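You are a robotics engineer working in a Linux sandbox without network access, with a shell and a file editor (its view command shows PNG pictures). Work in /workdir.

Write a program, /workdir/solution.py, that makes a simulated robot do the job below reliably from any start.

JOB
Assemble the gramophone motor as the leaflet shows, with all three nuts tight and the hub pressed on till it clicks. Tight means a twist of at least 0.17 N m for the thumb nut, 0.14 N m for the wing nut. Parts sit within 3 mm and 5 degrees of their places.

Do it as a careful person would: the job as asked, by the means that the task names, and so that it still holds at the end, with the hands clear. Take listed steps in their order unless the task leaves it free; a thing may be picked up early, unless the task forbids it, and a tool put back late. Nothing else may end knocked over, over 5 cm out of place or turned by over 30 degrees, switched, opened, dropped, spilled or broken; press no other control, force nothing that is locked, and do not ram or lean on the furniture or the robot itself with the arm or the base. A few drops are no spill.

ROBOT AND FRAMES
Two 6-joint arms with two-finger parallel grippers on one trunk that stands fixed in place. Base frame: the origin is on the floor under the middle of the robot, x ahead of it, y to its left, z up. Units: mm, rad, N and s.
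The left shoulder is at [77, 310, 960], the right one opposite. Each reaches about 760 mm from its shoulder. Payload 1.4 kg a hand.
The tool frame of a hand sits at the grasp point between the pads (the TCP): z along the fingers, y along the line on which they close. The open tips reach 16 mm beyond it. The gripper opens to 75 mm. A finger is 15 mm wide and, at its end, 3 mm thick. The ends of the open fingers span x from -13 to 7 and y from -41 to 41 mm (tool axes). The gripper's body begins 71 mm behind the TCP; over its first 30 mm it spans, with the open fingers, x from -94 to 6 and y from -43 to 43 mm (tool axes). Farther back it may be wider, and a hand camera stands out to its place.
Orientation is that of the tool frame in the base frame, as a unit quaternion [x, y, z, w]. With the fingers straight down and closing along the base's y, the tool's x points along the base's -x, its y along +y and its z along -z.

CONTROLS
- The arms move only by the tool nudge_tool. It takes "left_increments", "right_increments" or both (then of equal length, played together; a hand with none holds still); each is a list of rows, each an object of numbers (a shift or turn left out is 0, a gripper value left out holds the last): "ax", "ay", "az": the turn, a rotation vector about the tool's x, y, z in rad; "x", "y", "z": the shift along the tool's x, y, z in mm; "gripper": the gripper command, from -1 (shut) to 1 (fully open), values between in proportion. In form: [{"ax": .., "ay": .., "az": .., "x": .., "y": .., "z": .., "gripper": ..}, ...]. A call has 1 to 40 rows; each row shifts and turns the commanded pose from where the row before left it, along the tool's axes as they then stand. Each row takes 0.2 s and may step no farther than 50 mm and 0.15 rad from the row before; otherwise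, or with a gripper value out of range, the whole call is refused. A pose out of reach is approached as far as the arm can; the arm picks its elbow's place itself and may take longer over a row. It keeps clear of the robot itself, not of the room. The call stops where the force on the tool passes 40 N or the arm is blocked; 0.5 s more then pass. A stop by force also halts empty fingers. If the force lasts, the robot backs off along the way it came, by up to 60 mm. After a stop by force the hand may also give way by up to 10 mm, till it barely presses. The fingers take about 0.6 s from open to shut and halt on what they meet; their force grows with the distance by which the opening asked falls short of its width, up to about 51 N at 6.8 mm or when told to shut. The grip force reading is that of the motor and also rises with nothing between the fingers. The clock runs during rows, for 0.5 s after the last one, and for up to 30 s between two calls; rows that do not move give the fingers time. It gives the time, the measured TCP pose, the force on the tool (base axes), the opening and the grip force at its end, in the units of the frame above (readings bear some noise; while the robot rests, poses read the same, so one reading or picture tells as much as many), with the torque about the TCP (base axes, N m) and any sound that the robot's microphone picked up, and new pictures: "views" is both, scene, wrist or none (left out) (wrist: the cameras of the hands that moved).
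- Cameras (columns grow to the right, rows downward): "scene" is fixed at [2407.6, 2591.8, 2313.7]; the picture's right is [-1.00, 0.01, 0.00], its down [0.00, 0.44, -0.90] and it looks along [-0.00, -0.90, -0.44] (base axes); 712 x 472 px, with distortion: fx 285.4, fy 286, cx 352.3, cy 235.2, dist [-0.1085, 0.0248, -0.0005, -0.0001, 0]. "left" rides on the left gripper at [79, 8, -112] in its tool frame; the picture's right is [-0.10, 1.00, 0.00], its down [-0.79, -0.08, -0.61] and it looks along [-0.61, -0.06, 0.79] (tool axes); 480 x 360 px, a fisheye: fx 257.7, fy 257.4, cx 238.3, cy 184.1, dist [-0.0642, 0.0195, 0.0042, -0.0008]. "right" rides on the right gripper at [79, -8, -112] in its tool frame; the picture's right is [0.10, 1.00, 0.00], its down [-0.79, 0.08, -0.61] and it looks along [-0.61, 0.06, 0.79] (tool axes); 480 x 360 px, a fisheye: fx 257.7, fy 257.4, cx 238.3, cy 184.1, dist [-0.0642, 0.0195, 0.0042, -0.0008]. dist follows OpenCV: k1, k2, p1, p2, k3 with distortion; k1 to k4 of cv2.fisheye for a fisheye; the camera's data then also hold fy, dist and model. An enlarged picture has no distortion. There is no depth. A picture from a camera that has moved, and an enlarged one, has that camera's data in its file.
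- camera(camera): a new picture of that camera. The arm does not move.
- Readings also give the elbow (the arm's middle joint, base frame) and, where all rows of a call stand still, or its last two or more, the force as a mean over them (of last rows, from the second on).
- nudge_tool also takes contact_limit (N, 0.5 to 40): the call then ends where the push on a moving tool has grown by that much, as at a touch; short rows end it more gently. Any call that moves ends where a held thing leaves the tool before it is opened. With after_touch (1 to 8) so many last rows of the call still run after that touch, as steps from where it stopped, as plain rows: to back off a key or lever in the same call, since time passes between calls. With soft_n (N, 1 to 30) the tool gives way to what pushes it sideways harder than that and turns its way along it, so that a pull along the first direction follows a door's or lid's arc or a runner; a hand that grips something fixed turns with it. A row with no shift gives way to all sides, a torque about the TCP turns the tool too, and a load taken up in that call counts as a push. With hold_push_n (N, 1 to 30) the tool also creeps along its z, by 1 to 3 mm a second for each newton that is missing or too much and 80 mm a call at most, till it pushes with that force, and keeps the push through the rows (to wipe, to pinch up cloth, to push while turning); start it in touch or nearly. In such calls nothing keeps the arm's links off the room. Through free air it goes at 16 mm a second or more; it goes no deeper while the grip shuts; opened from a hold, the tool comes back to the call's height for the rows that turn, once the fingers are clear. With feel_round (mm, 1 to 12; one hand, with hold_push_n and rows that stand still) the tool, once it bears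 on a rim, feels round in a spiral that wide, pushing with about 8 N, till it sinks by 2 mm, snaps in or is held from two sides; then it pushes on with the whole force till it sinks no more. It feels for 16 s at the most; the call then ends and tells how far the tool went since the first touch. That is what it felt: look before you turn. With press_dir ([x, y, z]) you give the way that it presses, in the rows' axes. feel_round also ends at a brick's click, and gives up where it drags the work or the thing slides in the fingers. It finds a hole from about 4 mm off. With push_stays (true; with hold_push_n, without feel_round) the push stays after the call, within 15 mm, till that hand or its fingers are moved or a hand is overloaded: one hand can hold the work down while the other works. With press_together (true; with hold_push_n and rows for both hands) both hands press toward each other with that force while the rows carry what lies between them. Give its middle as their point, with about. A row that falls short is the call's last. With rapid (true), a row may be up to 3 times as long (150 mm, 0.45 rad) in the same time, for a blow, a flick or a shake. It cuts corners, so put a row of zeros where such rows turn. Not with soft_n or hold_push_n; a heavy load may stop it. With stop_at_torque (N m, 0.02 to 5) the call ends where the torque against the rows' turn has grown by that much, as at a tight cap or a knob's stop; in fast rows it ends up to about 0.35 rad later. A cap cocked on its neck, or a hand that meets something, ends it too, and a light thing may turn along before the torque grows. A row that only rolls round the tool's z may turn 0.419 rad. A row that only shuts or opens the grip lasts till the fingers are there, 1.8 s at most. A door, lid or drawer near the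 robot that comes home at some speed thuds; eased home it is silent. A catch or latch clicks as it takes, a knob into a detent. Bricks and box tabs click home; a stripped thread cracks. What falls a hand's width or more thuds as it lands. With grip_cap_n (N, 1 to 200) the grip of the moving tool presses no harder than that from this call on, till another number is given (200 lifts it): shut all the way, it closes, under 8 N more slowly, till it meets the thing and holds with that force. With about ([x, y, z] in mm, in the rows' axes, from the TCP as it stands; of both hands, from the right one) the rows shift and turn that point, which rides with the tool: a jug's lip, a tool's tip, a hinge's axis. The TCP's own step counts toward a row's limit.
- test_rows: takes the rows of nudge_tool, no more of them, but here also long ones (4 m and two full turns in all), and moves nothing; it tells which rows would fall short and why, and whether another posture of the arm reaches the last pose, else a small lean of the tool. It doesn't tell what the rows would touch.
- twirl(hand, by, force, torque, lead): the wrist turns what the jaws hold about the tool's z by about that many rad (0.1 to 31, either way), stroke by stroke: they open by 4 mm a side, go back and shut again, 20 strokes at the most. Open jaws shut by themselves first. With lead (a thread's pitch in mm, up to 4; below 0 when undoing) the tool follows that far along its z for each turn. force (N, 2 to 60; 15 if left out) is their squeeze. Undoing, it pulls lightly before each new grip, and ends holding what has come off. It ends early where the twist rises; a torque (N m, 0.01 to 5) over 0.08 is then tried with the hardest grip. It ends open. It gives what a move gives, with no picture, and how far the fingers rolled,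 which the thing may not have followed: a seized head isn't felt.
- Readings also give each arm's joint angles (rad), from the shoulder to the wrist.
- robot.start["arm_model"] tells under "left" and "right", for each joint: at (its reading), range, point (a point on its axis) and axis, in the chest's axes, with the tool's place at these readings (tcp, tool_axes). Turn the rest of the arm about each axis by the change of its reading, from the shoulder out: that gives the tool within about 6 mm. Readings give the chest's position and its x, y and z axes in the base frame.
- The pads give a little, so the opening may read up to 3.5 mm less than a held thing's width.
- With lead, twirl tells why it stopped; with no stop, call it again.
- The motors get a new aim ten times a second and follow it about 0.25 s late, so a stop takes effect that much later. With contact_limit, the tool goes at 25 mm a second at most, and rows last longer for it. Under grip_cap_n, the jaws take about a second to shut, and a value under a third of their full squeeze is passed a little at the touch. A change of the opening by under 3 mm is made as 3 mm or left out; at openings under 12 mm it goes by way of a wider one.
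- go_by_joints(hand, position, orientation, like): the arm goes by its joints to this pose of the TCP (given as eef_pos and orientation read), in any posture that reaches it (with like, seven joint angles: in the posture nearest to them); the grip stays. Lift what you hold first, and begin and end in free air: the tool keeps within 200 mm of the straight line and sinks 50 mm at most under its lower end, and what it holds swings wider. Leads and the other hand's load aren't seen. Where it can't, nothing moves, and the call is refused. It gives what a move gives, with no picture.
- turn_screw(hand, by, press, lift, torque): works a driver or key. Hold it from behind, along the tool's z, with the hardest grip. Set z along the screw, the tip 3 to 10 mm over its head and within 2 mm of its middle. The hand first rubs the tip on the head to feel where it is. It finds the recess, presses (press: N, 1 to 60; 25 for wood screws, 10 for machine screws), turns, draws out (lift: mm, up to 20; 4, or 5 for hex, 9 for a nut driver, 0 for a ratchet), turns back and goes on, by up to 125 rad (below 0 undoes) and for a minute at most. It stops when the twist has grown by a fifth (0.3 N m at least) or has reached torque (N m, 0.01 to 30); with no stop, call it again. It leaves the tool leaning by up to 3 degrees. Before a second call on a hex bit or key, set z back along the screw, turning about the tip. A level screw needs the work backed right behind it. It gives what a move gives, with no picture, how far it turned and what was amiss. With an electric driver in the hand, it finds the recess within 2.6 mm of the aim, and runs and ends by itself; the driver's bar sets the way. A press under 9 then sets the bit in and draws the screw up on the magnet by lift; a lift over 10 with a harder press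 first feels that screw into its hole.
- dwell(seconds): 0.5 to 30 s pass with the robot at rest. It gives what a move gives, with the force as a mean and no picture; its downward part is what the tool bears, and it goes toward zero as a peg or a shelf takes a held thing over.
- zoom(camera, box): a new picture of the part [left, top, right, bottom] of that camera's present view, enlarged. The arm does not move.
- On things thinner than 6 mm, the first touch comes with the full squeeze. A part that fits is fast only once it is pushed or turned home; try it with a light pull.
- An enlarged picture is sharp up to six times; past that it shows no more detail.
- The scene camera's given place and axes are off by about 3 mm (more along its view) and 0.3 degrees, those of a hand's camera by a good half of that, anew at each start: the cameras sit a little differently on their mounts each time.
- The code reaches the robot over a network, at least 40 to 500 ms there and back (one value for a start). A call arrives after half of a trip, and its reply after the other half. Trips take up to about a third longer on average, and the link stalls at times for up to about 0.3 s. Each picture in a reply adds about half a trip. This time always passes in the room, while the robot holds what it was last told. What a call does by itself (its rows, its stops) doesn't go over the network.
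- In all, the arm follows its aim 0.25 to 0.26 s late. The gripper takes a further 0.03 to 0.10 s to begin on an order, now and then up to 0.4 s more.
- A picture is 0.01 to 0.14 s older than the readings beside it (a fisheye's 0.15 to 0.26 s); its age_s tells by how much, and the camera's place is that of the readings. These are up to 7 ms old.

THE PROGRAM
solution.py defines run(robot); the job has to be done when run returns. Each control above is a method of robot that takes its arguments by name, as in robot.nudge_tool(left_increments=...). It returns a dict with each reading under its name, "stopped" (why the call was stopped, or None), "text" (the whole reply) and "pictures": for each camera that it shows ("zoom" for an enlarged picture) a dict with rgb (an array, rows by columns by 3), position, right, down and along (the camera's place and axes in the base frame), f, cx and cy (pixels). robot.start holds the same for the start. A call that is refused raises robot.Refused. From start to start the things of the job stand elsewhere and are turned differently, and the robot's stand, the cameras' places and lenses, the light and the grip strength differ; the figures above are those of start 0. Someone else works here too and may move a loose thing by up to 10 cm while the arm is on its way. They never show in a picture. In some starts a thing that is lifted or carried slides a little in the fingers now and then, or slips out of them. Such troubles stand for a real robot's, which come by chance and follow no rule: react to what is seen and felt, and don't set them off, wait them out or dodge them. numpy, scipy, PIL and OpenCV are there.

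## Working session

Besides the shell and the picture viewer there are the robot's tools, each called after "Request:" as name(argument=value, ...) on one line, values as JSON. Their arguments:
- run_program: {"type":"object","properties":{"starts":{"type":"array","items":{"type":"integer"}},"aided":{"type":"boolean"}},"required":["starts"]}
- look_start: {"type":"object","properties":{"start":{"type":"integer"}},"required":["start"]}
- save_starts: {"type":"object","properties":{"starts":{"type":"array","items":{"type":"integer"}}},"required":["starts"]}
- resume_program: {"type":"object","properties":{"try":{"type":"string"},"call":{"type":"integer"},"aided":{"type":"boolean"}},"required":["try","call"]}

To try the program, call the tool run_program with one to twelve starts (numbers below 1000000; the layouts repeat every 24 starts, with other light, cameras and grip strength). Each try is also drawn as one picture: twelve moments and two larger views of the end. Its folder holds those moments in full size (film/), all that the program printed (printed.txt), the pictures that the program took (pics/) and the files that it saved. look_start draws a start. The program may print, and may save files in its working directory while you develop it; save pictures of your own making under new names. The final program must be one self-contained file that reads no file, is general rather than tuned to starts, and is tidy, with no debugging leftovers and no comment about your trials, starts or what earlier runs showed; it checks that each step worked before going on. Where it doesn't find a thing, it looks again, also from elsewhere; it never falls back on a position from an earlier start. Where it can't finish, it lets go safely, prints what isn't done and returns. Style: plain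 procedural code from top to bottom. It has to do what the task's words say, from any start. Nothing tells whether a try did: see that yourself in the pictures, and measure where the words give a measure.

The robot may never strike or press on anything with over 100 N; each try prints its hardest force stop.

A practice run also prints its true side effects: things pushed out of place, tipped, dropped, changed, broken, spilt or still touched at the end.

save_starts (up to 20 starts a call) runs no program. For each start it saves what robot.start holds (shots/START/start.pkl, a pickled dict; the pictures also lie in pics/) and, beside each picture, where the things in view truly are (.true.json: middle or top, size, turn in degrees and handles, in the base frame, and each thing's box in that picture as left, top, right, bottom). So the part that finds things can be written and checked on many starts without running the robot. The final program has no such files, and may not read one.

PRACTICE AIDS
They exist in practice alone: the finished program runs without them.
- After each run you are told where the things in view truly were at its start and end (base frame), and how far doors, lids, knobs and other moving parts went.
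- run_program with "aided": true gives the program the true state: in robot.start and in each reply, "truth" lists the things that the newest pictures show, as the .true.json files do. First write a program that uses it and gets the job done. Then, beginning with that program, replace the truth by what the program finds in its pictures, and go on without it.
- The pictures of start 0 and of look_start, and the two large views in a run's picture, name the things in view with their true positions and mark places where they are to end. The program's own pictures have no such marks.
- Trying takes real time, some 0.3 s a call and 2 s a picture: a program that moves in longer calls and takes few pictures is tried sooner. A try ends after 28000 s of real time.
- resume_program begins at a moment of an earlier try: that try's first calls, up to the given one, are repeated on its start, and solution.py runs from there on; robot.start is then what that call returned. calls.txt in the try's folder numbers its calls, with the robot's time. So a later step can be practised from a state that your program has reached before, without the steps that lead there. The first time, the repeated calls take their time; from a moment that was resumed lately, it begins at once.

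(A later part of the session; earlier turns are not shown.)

```bash
cd /workdir && cat src/30_vision.py src/40_arm.py
```

```text
# ---------------------------------------------------------------- fitting solids to pictures

def make_view(rgb, f, centre, camera):
    """A pinhole picture with its colour gradients; camera is the camera's pose."""
    smooth = cv2.GaussianBlur(rgb.astype(np.float32), (0, 0), 1.0)
    gradient = np.dstack([cv2.Sobel(smooth, -1, dx, 1 - dx, scale=0.125) for dx in (1, 0)])
    faint = 1.5 + 2.5 * np.median(np.linalg.norm(gradient, axis=2))
    return SimpleNamespace(rgb=rgb, smooth=smooth, gx=gradient[..., :3].copy(), gy=gradient[..., 3:].copy(),
                           keep=np.ones(rgb.shape[:2], np.float32), faint=faint, f=f,
                           centre=np.array(centre, float), camera=camera, blockers=[])


def project(view, points):
    q = apply(inv(view.camera), points)
    return view.f * q[..., :2] / np.maximum(q[..., 2:], 1.0) + view.centre


def ray_through(view, pixel):
    flat = (np.asarray(pixel) - view.centre) / view.f
    return unit(flat @ view.camera[:3, :2].T + view.camera[:3, 2])


def on_level(view, pixel, level):
    """Where the line of sight through a pixel comes down to a level."""
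    eye, ray = view.camera[:3, 3], ray_through(view, pixel)
    return eye + ray * (level - eye[2]) / np.minimum(ray[..., 2:], -0.01)


def pixel_size(view, point):
    return np.linalg.norm(point - view.camera[:3, 3]) / view.f


def in_sight(view, points, blockers=()):
    pixels = project(view, points)
    seen = ((pixels > 3) & (pixels < np.array(view.rgb.shape[1::-1]) - 4)).all(1)
    seen &= apply(inv(view.camera), points)[:, 2] > 20
    for m, T in list(view.blockers) + list(blockers):
        back, i = inv(T), np.flatnonzero(seen)
        seen[i] = ~hidden(m, apply(back, view.camera[:3, 3]), apply(back, points[i]))
    return seen


def own_outline(m, eye, spacing):
    """The edge samples of a solid that show from the eye, with round flanks moved to their limbs."""
    edges = m.edges[::max(1, int(spacing / SAMPLE))].copy()
    rays = eye - edges[:, POINT]
    faces = ((rays * edges[:, FACE_A]).sum(1) > 0).astype(int) + ((rays * edges[:, FACE_B]).sum(1) > 0)
    edges[:, CREASE] = np.where(edges[:, LIMB] != 0, 1, np.choose(faces, [0, 1, edges[:, CREASE]]))
    edges, rays = edges[edges[:, CREASE] > 0], rays[edges[:, CREASE] > 0] * [1, 1, 0]
    radius, far = edges[:, LIMB:LIMB + 1], np.linalg.norm(rays, axis=1)[:, None] + 1e-9
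    sine = np.minimum(abs(radius) / far, 1)
    edges[:, POINT] += (np.cross(UP, rays) * radius * np.sqrt(1 - sine ** 2) + rays * abs(radius) * sine) / far
    edges = edges[sine[:, 0] < 1]
    return edges[~hidden(m, eye, edges[:, POINT])]


def outline(view, m, T, blockers=(), spacing=3.0):
    """The visible edge samples of a solid at pose T, about spacing pixels apart."""
    size = pixel_size(view, apply(T, m.edges[::20, POINT].mean(0)))
    edges = own_outline(m, apply(inv(T), view.camera[:3, 3]), spacing * size)
    return edges[in_sight(view, apply(T, edges[:, POINT]), blockers)]


def in_picture(view, edges, T):
    """Pixels and normals of edge samples, and how a shift in space moves each along its normal."""
    M = inv(view.camera) @ T
    q, along = apply(M, edges[:, POINT]), edges[:, ALONG] @ M[:3, :3].T
    tangent = along[:, :2] * q[:, 2:] - q[:, :2] * along[:, 2:]
    normals = unit(tangent[:, ::-1] * [-1, 1])
    slope = np.c_[normals, -(normals * q[:, :2]).sum(1) / q[:, 2]] * view.f / q[:, 2:]
    return view.f * q[:, :2] / q[:, 2:] + view.centre, normals, slope @ view.camera[:3, :3].T


def nearest_edges(view, pixels, normals, brighter, width):
    """For each sample the offset along its normal to the best edge within about width pixels, and
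    how clear that edge is, from 0 to 1."""
    reach = int(np.ceil(2.5 * width)) + 1
    steps = np.arange(-reach, reach + 1)
    line = pixels[:, None] + steps[:, None] * normals[:, None]
    grids = [(line + k * normals[:, None, ::-1] * [-1, 1]).astype(np.float32) for k in (-1.0, 1.0)]
    gx, gy = (sum(cv2.remap(g, grid, None, cv2.INTER_LINEAR) for grid in grids) / 2 for g in (view.gx, view.gy))
    across = gx * normals[:, None, :1] + gy * normals[:, None, 1:]
    power = (across ** 2).sum(2)
    clear = power / (power + view.faint ** 2) * (power / ((gx ** 2 + gy ** 2).sum(2) + 1e-6)) ** 4
    clear *= np.where(across.sum(2) * brighter[:, None] < 0, 0.1, 1)
    size = np.sqrt(power)
    a, b, c = size[:, :-2], size[:, 1:-1], size[:, 2:]
    peak = (b > a) & (b >= c)
    offsets = steps[1:-1] + peak * 0.5 * (a - c) / np.minimum(a - 2 * b + c, -1e-6)
    clear = peak * clear[:, 1:-1] * np.exp(-0.5 * (offsets / width) ** 2)
    best = np.arange(len(clear)), clear.argmax(1)
    return offsets[best], clear[best]


def matches(view, edges, T, width):
    pixels, normals, slope = in_picture(view, edges, T)
    brighter = (slope * (edges[:, BRIGHT] @ T[:3, :3].T)).sum(1)
    return (slope, *nearest_edges(view, pixels, normals, brighter, width))


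def outline_in_phase(view, m, T, blockers):
    """The outline, with the teeth turned as the picture shows them."""
    phases = tooth_phases(outline(view, m, T, blockers), 8)
    return phases[0] if len(phases) == 1 else max(phases, key=lambda edges: matches(view, edges, T, 1.5)[2].sum())


def fit(views, m, T, spread, pivot=None, blockers=(), search=2.0, prior=None, axes=np.eye(3)):
    """Moves a solid from pose T onto the edges in the pictures, looking about search mm far. spread tells
    how far its shift along the axes and its turn about them, at the pivot, may lie from the prior."""
    prior = T if prior is None else prior
    middle = apply(prior, corners_of(m).mean(0))
    pivot = middle if pivot is None else np.asarray(pivot, float)
    scaled = np.kron(np.eye(2), axes) / spread
    belief = scaled @ scaled.T
    reaches = search * np.array([1, 1, 0.7, 0.5, 0.35, 0.2, 0.1, 0.1])
    for i, reach in enumerate(reaches):
        if i in (0, 2, 4, 6):
            shown = [outline_in_phase(view, m, T, blockers) for view in views]
        info, pull, found, total = np.zeros((6, 6)), np.zeros(6), 0.0, 0.0
        for view, edges in zip(views, shown):
            if len(edges) == 0:
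                continue
            width = np.clip(reach / pixel_size(view, middle), 1.2, 14) if i < 7 else 1.3
            slope, offsets, clear = matches(view, edges, T, width)
            J = np.c_[slope, np.cross(apply(T, edges[:, POINT]) - pivot, slope)]
            weights = clear * edges[:, CREASE] / (width + 0.5) ** 2
            info += J.T @ (J * weights[:, None])
            pull += J.T @ (weights * offsets)
            found, total = found + clear @ edges[:, CREASE], total + edges[:, CREASE].sum()
        step = np.linalg.solve(info + belief, pull - belief @ untwist(T @ inv(prior), pivot))
        T = twist(step, pivot) @ T
    return SimpleNamespace(pose=T, score=found / (total + 10), found=found, total=total, info=info, pivot=pivot)


def thorough_fit(views, m, T, spread, steps, **options):
    """A fit that is begun again from each of the steps away, as like edges side by side can mislead it."""
    options = {'prior': T, **options}
    best = fit(views, m, T, spread, **options)
    for step in steps:
        for way in (1, -1):
            other = fit(views, m, pose(p=way * np.asarray(step)) @ best.pose, spread, **options)
            if other.score > best.score + 0.005:
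                best = other
                break
    return best


def edge_maps(view, shrink):
    """How well an edge of each of twelve directions fits near each pixel of the shrunk picture."""
    small, keep = (cv2.resize(picture, None, fx=1 / shrink, fy=1 / shrink, interpolation=cv2.INTER_AREA)
                   for picture in (view.smooth, view.keep))
    gx, gy = (cv2.Sobel(small, -1, dx, 1 - dx, scale=0.125) for dx in (1, 0))
    whole = (gx ** 2 + gy ** 2).sum(2) + 1e-6
    faint = 5 + 3 * np.sqrt(np.median(whole))
    maps = []
    for angle in np.arange(12) * np.pi / 12:
        power = ((gx * float(np.cos(angle)) + gy * float(np.sin(angle))) ** 2).sum(2)
        clear = (keep > 0.8) * power / (power + faint ** 2) * (power / whole) ** 4
        maps.append(cv2.GaussianBlur(cv2.dilate(clear, np.ones((3, 3))), (0, 0), 0.8))
    return np.array(maps, np.float32)


def sweep(view, m, poses, reach, grain, blockers=(), rolls=(0,)):
    """Slides the solid over the picture, up to reach mm from each of the poses, in steps of about
    grain mm, and rolls it about the line of sight. Gives the best poses, the very best first."""
    eye, middle = view.camera[:3, 3], middle_of(m, np.eye(4))
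    size = pixel_size(view, apply(poses[0], middle))
    shrink = max(1.0, grain / size)
    span = int(reach / size / shrink) + 1
    maps = np.pad(edge_maps(view, shrink), ((0, 0), (span, span + 1), (span, span + 1)))
    windows = np.lib.stride_tricks.sliding_window_view(maps, (2 * span + 1,) * 2, axis=(1, 2))
    results, last = [], np.array(windows.shape[2:0:-1]) - 1
    for unrolled in poses:
        edges = outline(view, m, unrolled, blockers, spacing=2.5 * shrink)
        pitches = edges[:, TOOTH] * np.linalg.norm(edges[:, :2], axis=1)
        phases = tooth_phases(edges[(pitches == 0) | (pitches > 3 * grain)], 3)
        for roll in rolls:
            T = turned(unrolled, rot(roll * unit(apply(unrolled, middle) - eye)), eye)
            pixels, normals, _ = in_picture(view, np.vstack(phases), T)
            u, v = np.clip(np.round((pixels + 0.5) / shrink - 0.5).astype(int), 0, last).T.reshape(2, len(phases), -1)
            direction = np.round(np.arctan2(normals[:, 1], normals[:, 0]) * 12 / np.pi).astype(int) % 12
            scores = windows[direction.reshape(u.shape), v, u].sum(1).max(0) / (len(phases[0]) + 10)
            results.append((scores.max(), np.unravel_index(scores.argmax(), scores.shape)[::-1], T))
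    found = []
    for _, place, T in sorted(results, key=lambda result: -result[0])[:60]:
        here = project(view, apply(T, middle))
        turn = turn_onto(ray_through(view, here), ray_through(view, here + (np.array(place) - span) * shrink))
        found.append(turned(T, turn, eye))
    return found


def without_lines(view, length):
    """The view without its straight edges that are longer than so many pixels, and the pixels of
    the clear edges that are left."""
    dx, dy = ((8 * g).astype(np.int16) for g in (view.gx, view.gy))
    v, u = np.nonzero(cv2.Canny(dx, dy, 6 * view.faint, 12 * view.faint, L2gradient=True))
    gx, gy = view.gx[v, u], view.gy[v, u]
    normals = np.arctan2(2 * (gx * gy).sum(1), (gx * gx - gy * gy).sum(1)) / 2
    straight = np.zeros(view.keep.shape, np.uint8)
    for angle in np.arange(360) * np.pi / 360:
        i = np.flatnonzero(abs(wrap(normals - angle, np.pi)) < 0.12)
        levels = np.round(u[i] * np.cos(angle) + v[i] * np.sin(angle)).astype(int) + 2000
        votes = np.convolve(np.bincount(levels, minlength=3), [1, 1, 1], 'same')
        i = i[votes[levels] > length * max(abs(np.cos(angle)), abs(np.sin(angle)))]
        straight[v[i], u[i]] = 1
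    keep = view.keep * (1 - cv2.dilate(straight, np.ones((7, 7))))
    plain = SimpleNamespace(**{**vars(view), 'keep': keep, 'gx': view.gx * keep[..., None], 'gy': view.gy * keep[..., None]})
    return plain, np.c_[u, v][keep[v, u] > 0]

# ---------------------------------------------------------------- the hands

FULL_GAP = 75.0
FINGER = [(16, -6.5, 3), (-12, -32, 8), (-40, -67, 20), (-48, -88, 24), (-57, -88, 26)]   # z, back x, thickness
FINGER_FRONT, TIP = 6.0, 16.0
STIFFNESS = np.array([80e3, 80e3, 80e3, 10e3, 10e3, 10e3])     # of the joints, N mm per rad


class Stuck(Exception):
    """The job cannot be carried on."""


class Slipped(Exception):
    """The held part has left the fingers."""


def finger_slice(z, back, thickness, gap, side):
    return oblong(back, FINGER_FRONT, side * gap / 2, side * (gap / 2 + thickness), z)


def make_hand(gap):
    """The hand as its own camera sees it, in the tool's frame; its edges are the fingers' outlines."""
    m = solid()
    for side in (1, -1):
        slices = [finger_slice(z, back - 1, thickness + 1.5, gap - 0.6, side) for z, back, thickness in FINGER]
        add_hull(m, np.vstack(slices[:2]))
        add_hull(m, np.vstack(slices[1:]))
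    add_hull(m, np.vstack([oblong(-94, 8, -70, 70, z) for z in (-56, -200)]))
    return m


def make_finger_outlines(gap):
    m = solid()
    inner = [(6, 0.3, 16), (-6.5, 0.3, 16), (-32, 1.5, -12), (-50, 3.4, -28.6)]
    outer = [(6, 3.0, 15), (6, 8.0, -12), (6, 13.6, -25), (6, 19.75, -40)]
    for side in (1, -1):
        for line, way in ((inner, -side), (outer, side)):
            points = (np.array(line) + [0, gap / 2, 0]) * [1, side, 1]
            m.lumps.append(points)
                add_line(m, a, b, (1, 0, 0), (1, 0, 0), bright=(0, way, 0))
    return m


def box_skin(low, high, spacing):
    axes = [np.linspace(a, b, int(np.ceil((b - a) / spacing)) + 1) for a, b in zip(low, high)]
    points = np.stack(np.meshgrid(*axes), -1).reshape(-1, 3)
    return points[((points == low) | (points == high)).any(1)]


@lru_cache(maxsize=200)
def hand_points(gap):
    """Points all over the hand, in the tool's frame."""
    z, back, thickness = np.array(FINGER)[::-1].T
    points = []
    for level in np.r_[16:-12:-2.0, -12:-58:-4.0]:
        corners = finger_slice(level, np.interp(level, z, back), np.interp(level, z, thickness), gap, 1)
        for a, b in zip(corners, np.roll(corners, -1, 0)):
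            points.append(np.linspace(a, b, int(np.linalg.norm(b - a) / 3.5) + 1, endpoint=False))
    half_width = max(48, gap / 2 + 26)
    body = box_skin((-94, -half_width, -102), (8, half_width, -60), 6.5)
    camera = apply(pose(rot([0, -0.66, 0]), (87, 0, -122)), box_skin((-14, -22, -14), (14, 22, 14), 6.5))
    strut = box_skin((8, -12, -138), (75, 12, -120), 8)
    wrist = box_skin((-80, -36, -230), (-8, 36, -110), 18)
    fingers = np.vstack(points)
    return np.vstack([fingers, fingers * [1, -1, 1], body[body[:, 2] > -102], camera, strut, wrist])


def note_reading(reply):
    job.reading = reply
    job.read_poses = {hand: pose(forward(hand, np.delete(reply[hand + '_joint angles'], 2))[:3, :3],
                                 reply[hand + '_eef_pos']) for hand in HANDS}


def reading_joints(hand):
    return backward(hand, job.read_poses[hand])


def gap_of(hand):
    return job.reading[hand + '_finger_gap']


def camera_pose(picture):
    u, _, vt = np.linalg.svd(np.array([picture['right'], picture['down'], picture['along']], float).T)
    return pose(u @ vt, picture['position'])


# ---------------------------------------------------------------- where the hands truly are
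# The motors' readings are off by degrees. Every sight of the bed goes into one estimate of the
# robot's place and, for each arm, of its joints' offsets and sag, its shoulder and its camera.

OFFSET, SAG, SHOULDER, MOUNT = slice(0, 6), slice(6, 12), slice(12, 18), slice(18, 24)
BASE_SPREAD = np.r_[200, 200, 50, 0.04, 0.04, 0.3]
ARM_SPREAD = np.r_[0.015, 0.02, 0.02, 0.04, 0.04, 0.05, 1e-4, 0.01, 0.01, 0.01, 0.01, 1e-4,
                   1.5, 1.5, 1.5, 0.003, 0.003, 0.003, 0.4, 0.4, 0.4, 0.004, 0.004, 0.004]
ARM_SHARE = {'left': np.r_[0:6, 6:30], 'right': np.r_[0:6, 30:54]}
SIGHT_NOISE = np.diag(np.square([0.6, 0.6, 0.6, 0.002, 0.002, 0.004]))


def joint_errors(q, errors):
    a, b, c = q[1], q[1] + q[2] - ELBOW_BEND, q[1] + q[2] + q[3]
    levers = np.array([0, np.sin(a) + np.sin(b) - 1, np.sin(b) - 1, np.sin(c), np.cos(c) * np.cos(q[4]), 0])
    return errors[OFFSET] + errors[SAG] * levers


def arm_base(hand, x):
    """The frame of an arm's readings in the bed's frame."""
    return twist(x[:6]) @ job.first_guess @ twist(x[6:][SHOULDER], shoulder(hand))


def true_pose(hand, q, x):
    return arm_base(hand, x) @ forward(hand, q + joint_errors(q, x[6:]))


def true_camera(hand, q, x):
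    return true_pose(hand, q, x) @ twist(x[6:][MOUNT]) @ job.mounts[hand]


def estimate(hand):
    return job.errors[ARM_SHARE[hand]]


def tool_pose(hand):
    return true_pose(hand, reading_joints(hand), estimate(hand))


def mount_of(hand):
    return twist(estimate(hand)[6:][MOUNT]) @ job.mounts[hand]


def joints_for(hand, T):
    """The joint readings at which the tool is truly at T."""
    q, errors = backward(hand, inv(job.bases[hand]) @ T), estimate(hand)[6:]
    return q - joint_errors(q - errors[OFFSET], errors)


def room_in_joints(q):
    """How far the joints are from their limits; a nearly straight elbow counts as a limit."""
    return min((q - JOINT_LOW).min(), (JOINT_HIGH - q).min(), (q[2] - ELBOW_BEND - 0.2) / 3)


def update_estimate(rounds):
    belief = 1 / np.r_[BASE_SPREAD, ARM_SPREAD, ARM_SPREAD] ** 2
    for _ in range(rounds):
        info, pull = np.diag(belief), -belief * job.errors
        for hand, q, camera, pivot, weight in job.sights:
            x = estimate(hand)
            miss = untwist(true_camera(hand, q, x) @ inv(camera), pivot)
            J = np.array([untwist(true_camera(hand, q, x + dx) @ inv(camera), pivot) - miss
                          for dx in 1e-5 * np.eye(len(x))]).T / 1e-5
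            weight = weight / (1 + (miss @ weight @ miss) / 16) ** min(len(job.sights) / 6, 1)
            info[np.ix_(ARM_SHARE[hand], ARM_SHARE[hand])] += J.T @ weight @ J
            pull[ARM_SHARE[hand]] -= J.T @ weight @ miss
        job.errors = job.errors + np.linalg.solve(info, pull)
    job.bases = {hand: arm_base(hand, estimate(hand)) for hand in HANDS}


def note_sight(view, bed_fit, rounds=1):
    """Takes in where a picture showed the bed."""
    weight = np.linalg.inv(np.linalg.inv(bed_fit.info / 10 + 1e-6 * np.eye(6)) + SIGHT_NOISE)
    back = inv(bed_fit.pose)
    job.sights.append((view.hand, view.joints, back @ view.camera, apply(back, bed_fit.pivot), weight))
    update_estimate(rounds)


# ---------------------------------------------------------------- pictures

def hand_view(hand, picture, rgb, f, centre):
    job.read_poses[hand] = camera_pose(picture) @ inv(job.lenses[hand]['mount'])
    view = make_view(rgb, f, centre, tool_pose(hand) @ mount_of(hand))
    view.hand, view.joints, view.tool = hand, reading_joints(hand), tool_pose(hand)
    view.blockers = [(make_hand(gap_of(hand)), view.tool)]
    return view


def in_tool_frame(view):
    back = inv(view.tool)
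    return SimpleNamespace(**{**vars(view), 'camera': back @ view.camera,
                              'blockers': [(m, back @ T) for m, T in view.blockers]})


def fisheye_pixels(hand, directions):
    lens = job.lenses[hand]
    off_axis = np.hypot(directions[..., 0], directions[..., 1]) + 1e-9
    angle = np.arctan2(off_axis, directions[..., 2])
    bent = angle * np.polyval([*lens['dist'][3::-1], 1], angle ** 2)
    return (bent / off_axis)[..., None] * directions[..., :2] * lens['f'] + [lens['cx'], lens['cy']]


def wide_look(hand):
    """The whole picture of a hand's camera, straightened."""
    picture = job.robot.camera(camera=hand)['pictures'][hand]
    f, centre = 330.0, (560.0, 300.0)
    u, v = np.meshgrid(np.arange(1120.0), np.arange(520.0))
    source = fisheye_pixels(hand, np.dstack([u - centre[0], v - centre[1], np.full(u.shape, f)]))
    rgb = cv2.remap(picture['rgb'], source.astype(np.float32), None, cv2.INTER_CUBIC, borderMode=cv2.BORDER_REPLICATE)
    view = hand_view(hand, picture, rgb, f, centre)
    from_middle = source - (239.5, 179.5)
    view.keep *= (abs(from_middle) < (238, 178)).all(2) & (np.linalg.norm(from_middle, axis=2) < 262)
    return view


def look(hand, point, width):
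    """An enlarged picture, about width mm across, around a point."""
    target = apply(inv(tool_pose(hand) @ mount_of(hand)), point)
    half = np.clip(130 * width / np.linalg.norm(target), 35, 150)
    u, v = np.clip(fisheye_pixels(hand, target), half, np.array([480, 360]) - half)
    box = [int(round(edge)) for edge in (u - half, v - half, u + half, v + half)]
    picture = job.robot.zoom(camera=hand, box=box)['pictures']['zoom']
    return hand_view(hand, picture, picture['rgb'], picture['f'], (picture['cx'], picture['cy']))


# ---------------------------------------------------------------- keeping clear of things

CELL, CORNER, CELLS = 1.5, np.array([-330.0, -750.0]), (570, 1000)


def cells_of(points):
    return np.clip(np.round((points[..., :2] - CORNER) / CELL).astype(int), 0, np.array(CELLS) - 1)


def standing_things(without=()):
    """All things whose place is known, as (solid, pose)."""
    return [(thing.solid, thing.pose) for name, thing in job.things.items()
            if thing.pose is not None and name not in without]


def relief(things, margin):
    """A map of how high the things rise, widened by the margin."""
    heights = np.full(CELLS, TABLE_TOP, np.float32)
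    lumps = [apply(T, corners) for m, T in things for corners in m.lumps]
    for corners in sorted(lumps, key=lambda corners: corners[:, 2].max()):
        rim = cv2.convexHull(np.round((corners[:, 1::-1] - CORNER[::-1]) / CELL * 8).astype(np.int32))
        cv2.fillConvexPoly(heights, rim, float(corners[:, 2].max()), cv2.LINE_8, 3)
    size = 2 * int(round(margin / CELL)) + 1
    return cv2.dilate(heights, cv2.getStructuringElement(cv2.MORPH_ELLIPSE, (size, size)))


def clearance(heights, points):
    i, j = cells_of(points).T
    return (points[:, 2] - heights[i, j]).min()


def near_trunk(hand, points):
    x, y, _ = apply(inv(job.bases[hand]), points).T
    return ((x < 170) & (abs(y) < 240)).any()


# ---------------------------------------------------------------- moving

def row_between(A, B):
    step = untwist(inv(A) @ B)
    return dict(zip(('x', 'y', 'z', 'ax', 'ay', 'az'), map(float, step.round(7))))


def blend(A, B, share):
    turn = rotvec(A[:3, :3].T @ B[:3, :3])
    return pose(A[:3, :3] @ rot(share * turn), A[:3, 3] + share * (B[:3, 3] - A[:3, 3]))


def paced(poses, stride):
    """Poses along a path, at most stride mm and a row's turn apart, closer at both ends."""
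    steps = np.array([untwist(inv(A) @ B) for A, B in zip(poses, poses[1:])])
    lengths = np.maximum(np.linalg.norm(steps[:, :3], axis=1) / stride, np.linalg.norm(steps[:, 3:], axis=1) / 0.145)
    marks = np.r_[0, np.cumsum(lengths + 1e-9)]
    count = int(np.ceil(marks[-1] + 1))
    paces = np.ones(count)
    paces[[0, -1]] = 0.5
    places = np.interp(np.cumsum(paces) / paces.sum() * marks[-1], marks, np.arange(len(marks)))
    starts = np.minimum(places.astype(int), len(poses) - 2)
    return [blend(poses[i], poses[i + 1], place - i) for i, place in zip(starts, places)]


def send(hand, aims, gap=None, **options):
    """Leads the commanded pose through the aims, in the robot's frame. Gives why it stopped, or None."""
    aims = [within_limits(hand, A) for A in aims]
    for first in range(0, len(aims), 40):
        batch = [job.aims[hand]] + aims[first:first + 40]
        rows = [row_between(A, B) for A, B in zip(batch, batch[1:])]
        if gap is not None:
            rows[0]['gripper'] = float(np.clip(2 * gap / FULL_GAP - 1, -1, 1))
        note_reading(job.robot.nudge_tool(**{hand + '_increments': rows}, **options))
        job.aims[hand] = batch[-1]
        if job.reading['stopped']:
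            job.aims[hand] = job.read_poses[hand]
        if job.held is not None and gap_of(job.held.hand) < job.held.width - 5:
            raise Slipped
        if job.reading['stopped']:
            return job.reading['stopped']
    return None


def aim_for(hand, T, push=0.0):
    """The command under which the soft arm, with what it holds, rests at T and pushes down so hard."""
    q, point = joints_for(hand, T), np.array([0, 0, TIP])
    if job.held is not None and job.held.hand == hand:
        thing = job.things[job.held.name]
        point, push = middle_of(thing.solid, job.held.pose), push - thing.weight
    heights = np.array([apply(forward(hand, q + dq), point)[2] for dq in np.vstack([np.zeros(6), 1e-5 * np.eye(6)])])
    return forward(hand, q - push * (heights[1:] - heights[0]) / 1e-5 / STIFFNESS)


def glide(hand, poses, stride=45.0, gap=None, push=0.0, **options):
    """Takes the tool along straight lines through poses in the bed's frame; at the last it pushes down."""
    aims = [aim_for(hand, T) for T in poses] + ([aim_for(hand, poses[-1], push)] if push else [])
    return send(hand, paced([job.aims[hand]] + aims, stride), gap, **options)


def miss_of(hand, goal):
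    """The shift and the turn that would take the tool to the goal."""
    T = tool_pose(hand)
    return untwist(goal @ inv(T), T[:3, 3])


def steps_between(A, B, stride):
    step = untwist(inv(A) @ B)
    count = int(np.ceil(np.linalg.norm(step[:3]) / stride + np.linalg.norm(step[3:]) / 0.1))
    return [blend(A, B, (i + 1) / count) for i in range(count)]


def steer(hand, goal, drop=0.0, push=0.0, stride=4.0, gain=0.65, **options):
    """Makes up for most of the way that the tool lies off the goal, and lowers it by drop on top.
    Then it pushes down harder than before by push."""
    R, A = job.bases[hand][:3, :3].T, job.aims[hand]
    step = gain * miss_of(hand, goal) - np.r_[drop * UP, 0, 0, 0]
    B = twist(np.r_[R @ step[:3], R @ step[3:]], A[:3, 3]) @ A
    C = aim_for(hand, goal, push) @ inv(aim_for(hand, goal)) @ B
    return send(hand, steps_between(A, B, stride) + (steps_between(B, C, stride) if push else []), **options)


def level_with(hand, goal):
    """The goal at the tool's present height."""
    return shift(0, 0, -miss_of(hand, goal)[2]) @ goal


def set_gap(hand, gap, **options):
    send(hand, [job.aims[hand]], gap, **options)


def drawn_in(hand, T):
    """The pose, moved toward the shoulder till the arm reaches it, and turned as the wrist allows."""
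    inward = unit((apply(job.bases[hand], shoulder(hand)) - T[:3, 3]) * [1, 1, 0])
    for _ in range(50):
        q = joints_for(hand, T)
        if room_in_joints(q) > 0.01:
            break
        if q[2] < ELBOW_BEND + 0.25:
            T = pose(p=5 * inward) @ T
        else:
            T = pose(true_pose(hand, np.clip(q, JOINT_LOW + 0.04, JOINT_HIGH - 0.04), estimate(hand))[:3, :3], T[:3, 3])
    return T


def route(hand, start, goal, points, heights, headroom=18.0):
    """Poses from start to goal: even in the joints, and arched over whatever stands between."""
    q0, q1 = joints_for(hand, start), joints_for(hand, drawn_in(hand, goal))
    count = int(max(np.linalg.norm(goal[:3, 3] - start[:3, 3]) / 15, abs(q1 - q0).max() / 0.1)) + 2
    poses = [true_pose(hand, q, estimate(hand)) for q in np.linspace(q0, q1, count)]
    for _ in range(3):
        levels = np.array([T[2, 3] + max(0, headroom - clearance(heights, apply(T, points))) for T in poses])
        arch = np.minimum(np.maximum.accumulate(levels), np.maximum.accumulate(levels[::-1])[::-1])
        arch = np.max([level - 12 * abs(np.arange(count) - i) for i, level in enumerate(arch)], axis=0)
        poses = [drawn_in(hand, shift(0, 0, level - T[2, 3]) @ T) for T, level in zip(poses, arch)]
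    return poses + [drawn_in(hand, goal)]


def carried_points(hand):
    points = hand_points(gap_of(hand))
    if job.held is not None and job.held.hand == hand:
        skin = job.things[job.held.name].solid.edges[::6, POINT]
        points = np.vstack([points, apply(job.held.pose, skin), apply(job.held.pose, corners_of(job.things[job.held.name].solid))])
    return points


def go(hand, goal, gap=None):
    """Takes the hand over all things to a pose. Where it meets something, it goes on higher up."""
    points = np.vstack([carried_points(hand), hand_points(gap_of(hand) if gap is None else gap)])
    heights = np.maximum(relief(standing_things(), 15), BOARD_TOP + 15)
    for extra in (0, 40, 80):
        poses = route(hand, tool_pose(hand), goal, points, heights + extra)
        stopped = glide(hand, poses, 45.0 if job.held is None and not extra else 30.0, gap)
        if not stopped and np.linalg.norm(miss_of(hand, poses[-1])[:3]) < 25:
            return
        job.aims[hand] = aim_for(hand, tool_pose(hand))
    raise Stuck(f'the {hand} arm is held up on its way')


def travel(hand, goal, gap=None):
    """Takes the hand to a pose, after getting the other hand out of the way."""
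    for other in HANDS:
        if other != hand:
            park(other)
    job.parked[hand] = False
    go(hand, goal, gap)


def park(hand):
    if not job.parked[hand]:
        go(hand, job.bases[hand] @ pose(downward(0, 0), (260, 420 * HANDS[hand], 990)))
        job.parked[hand] = True
```

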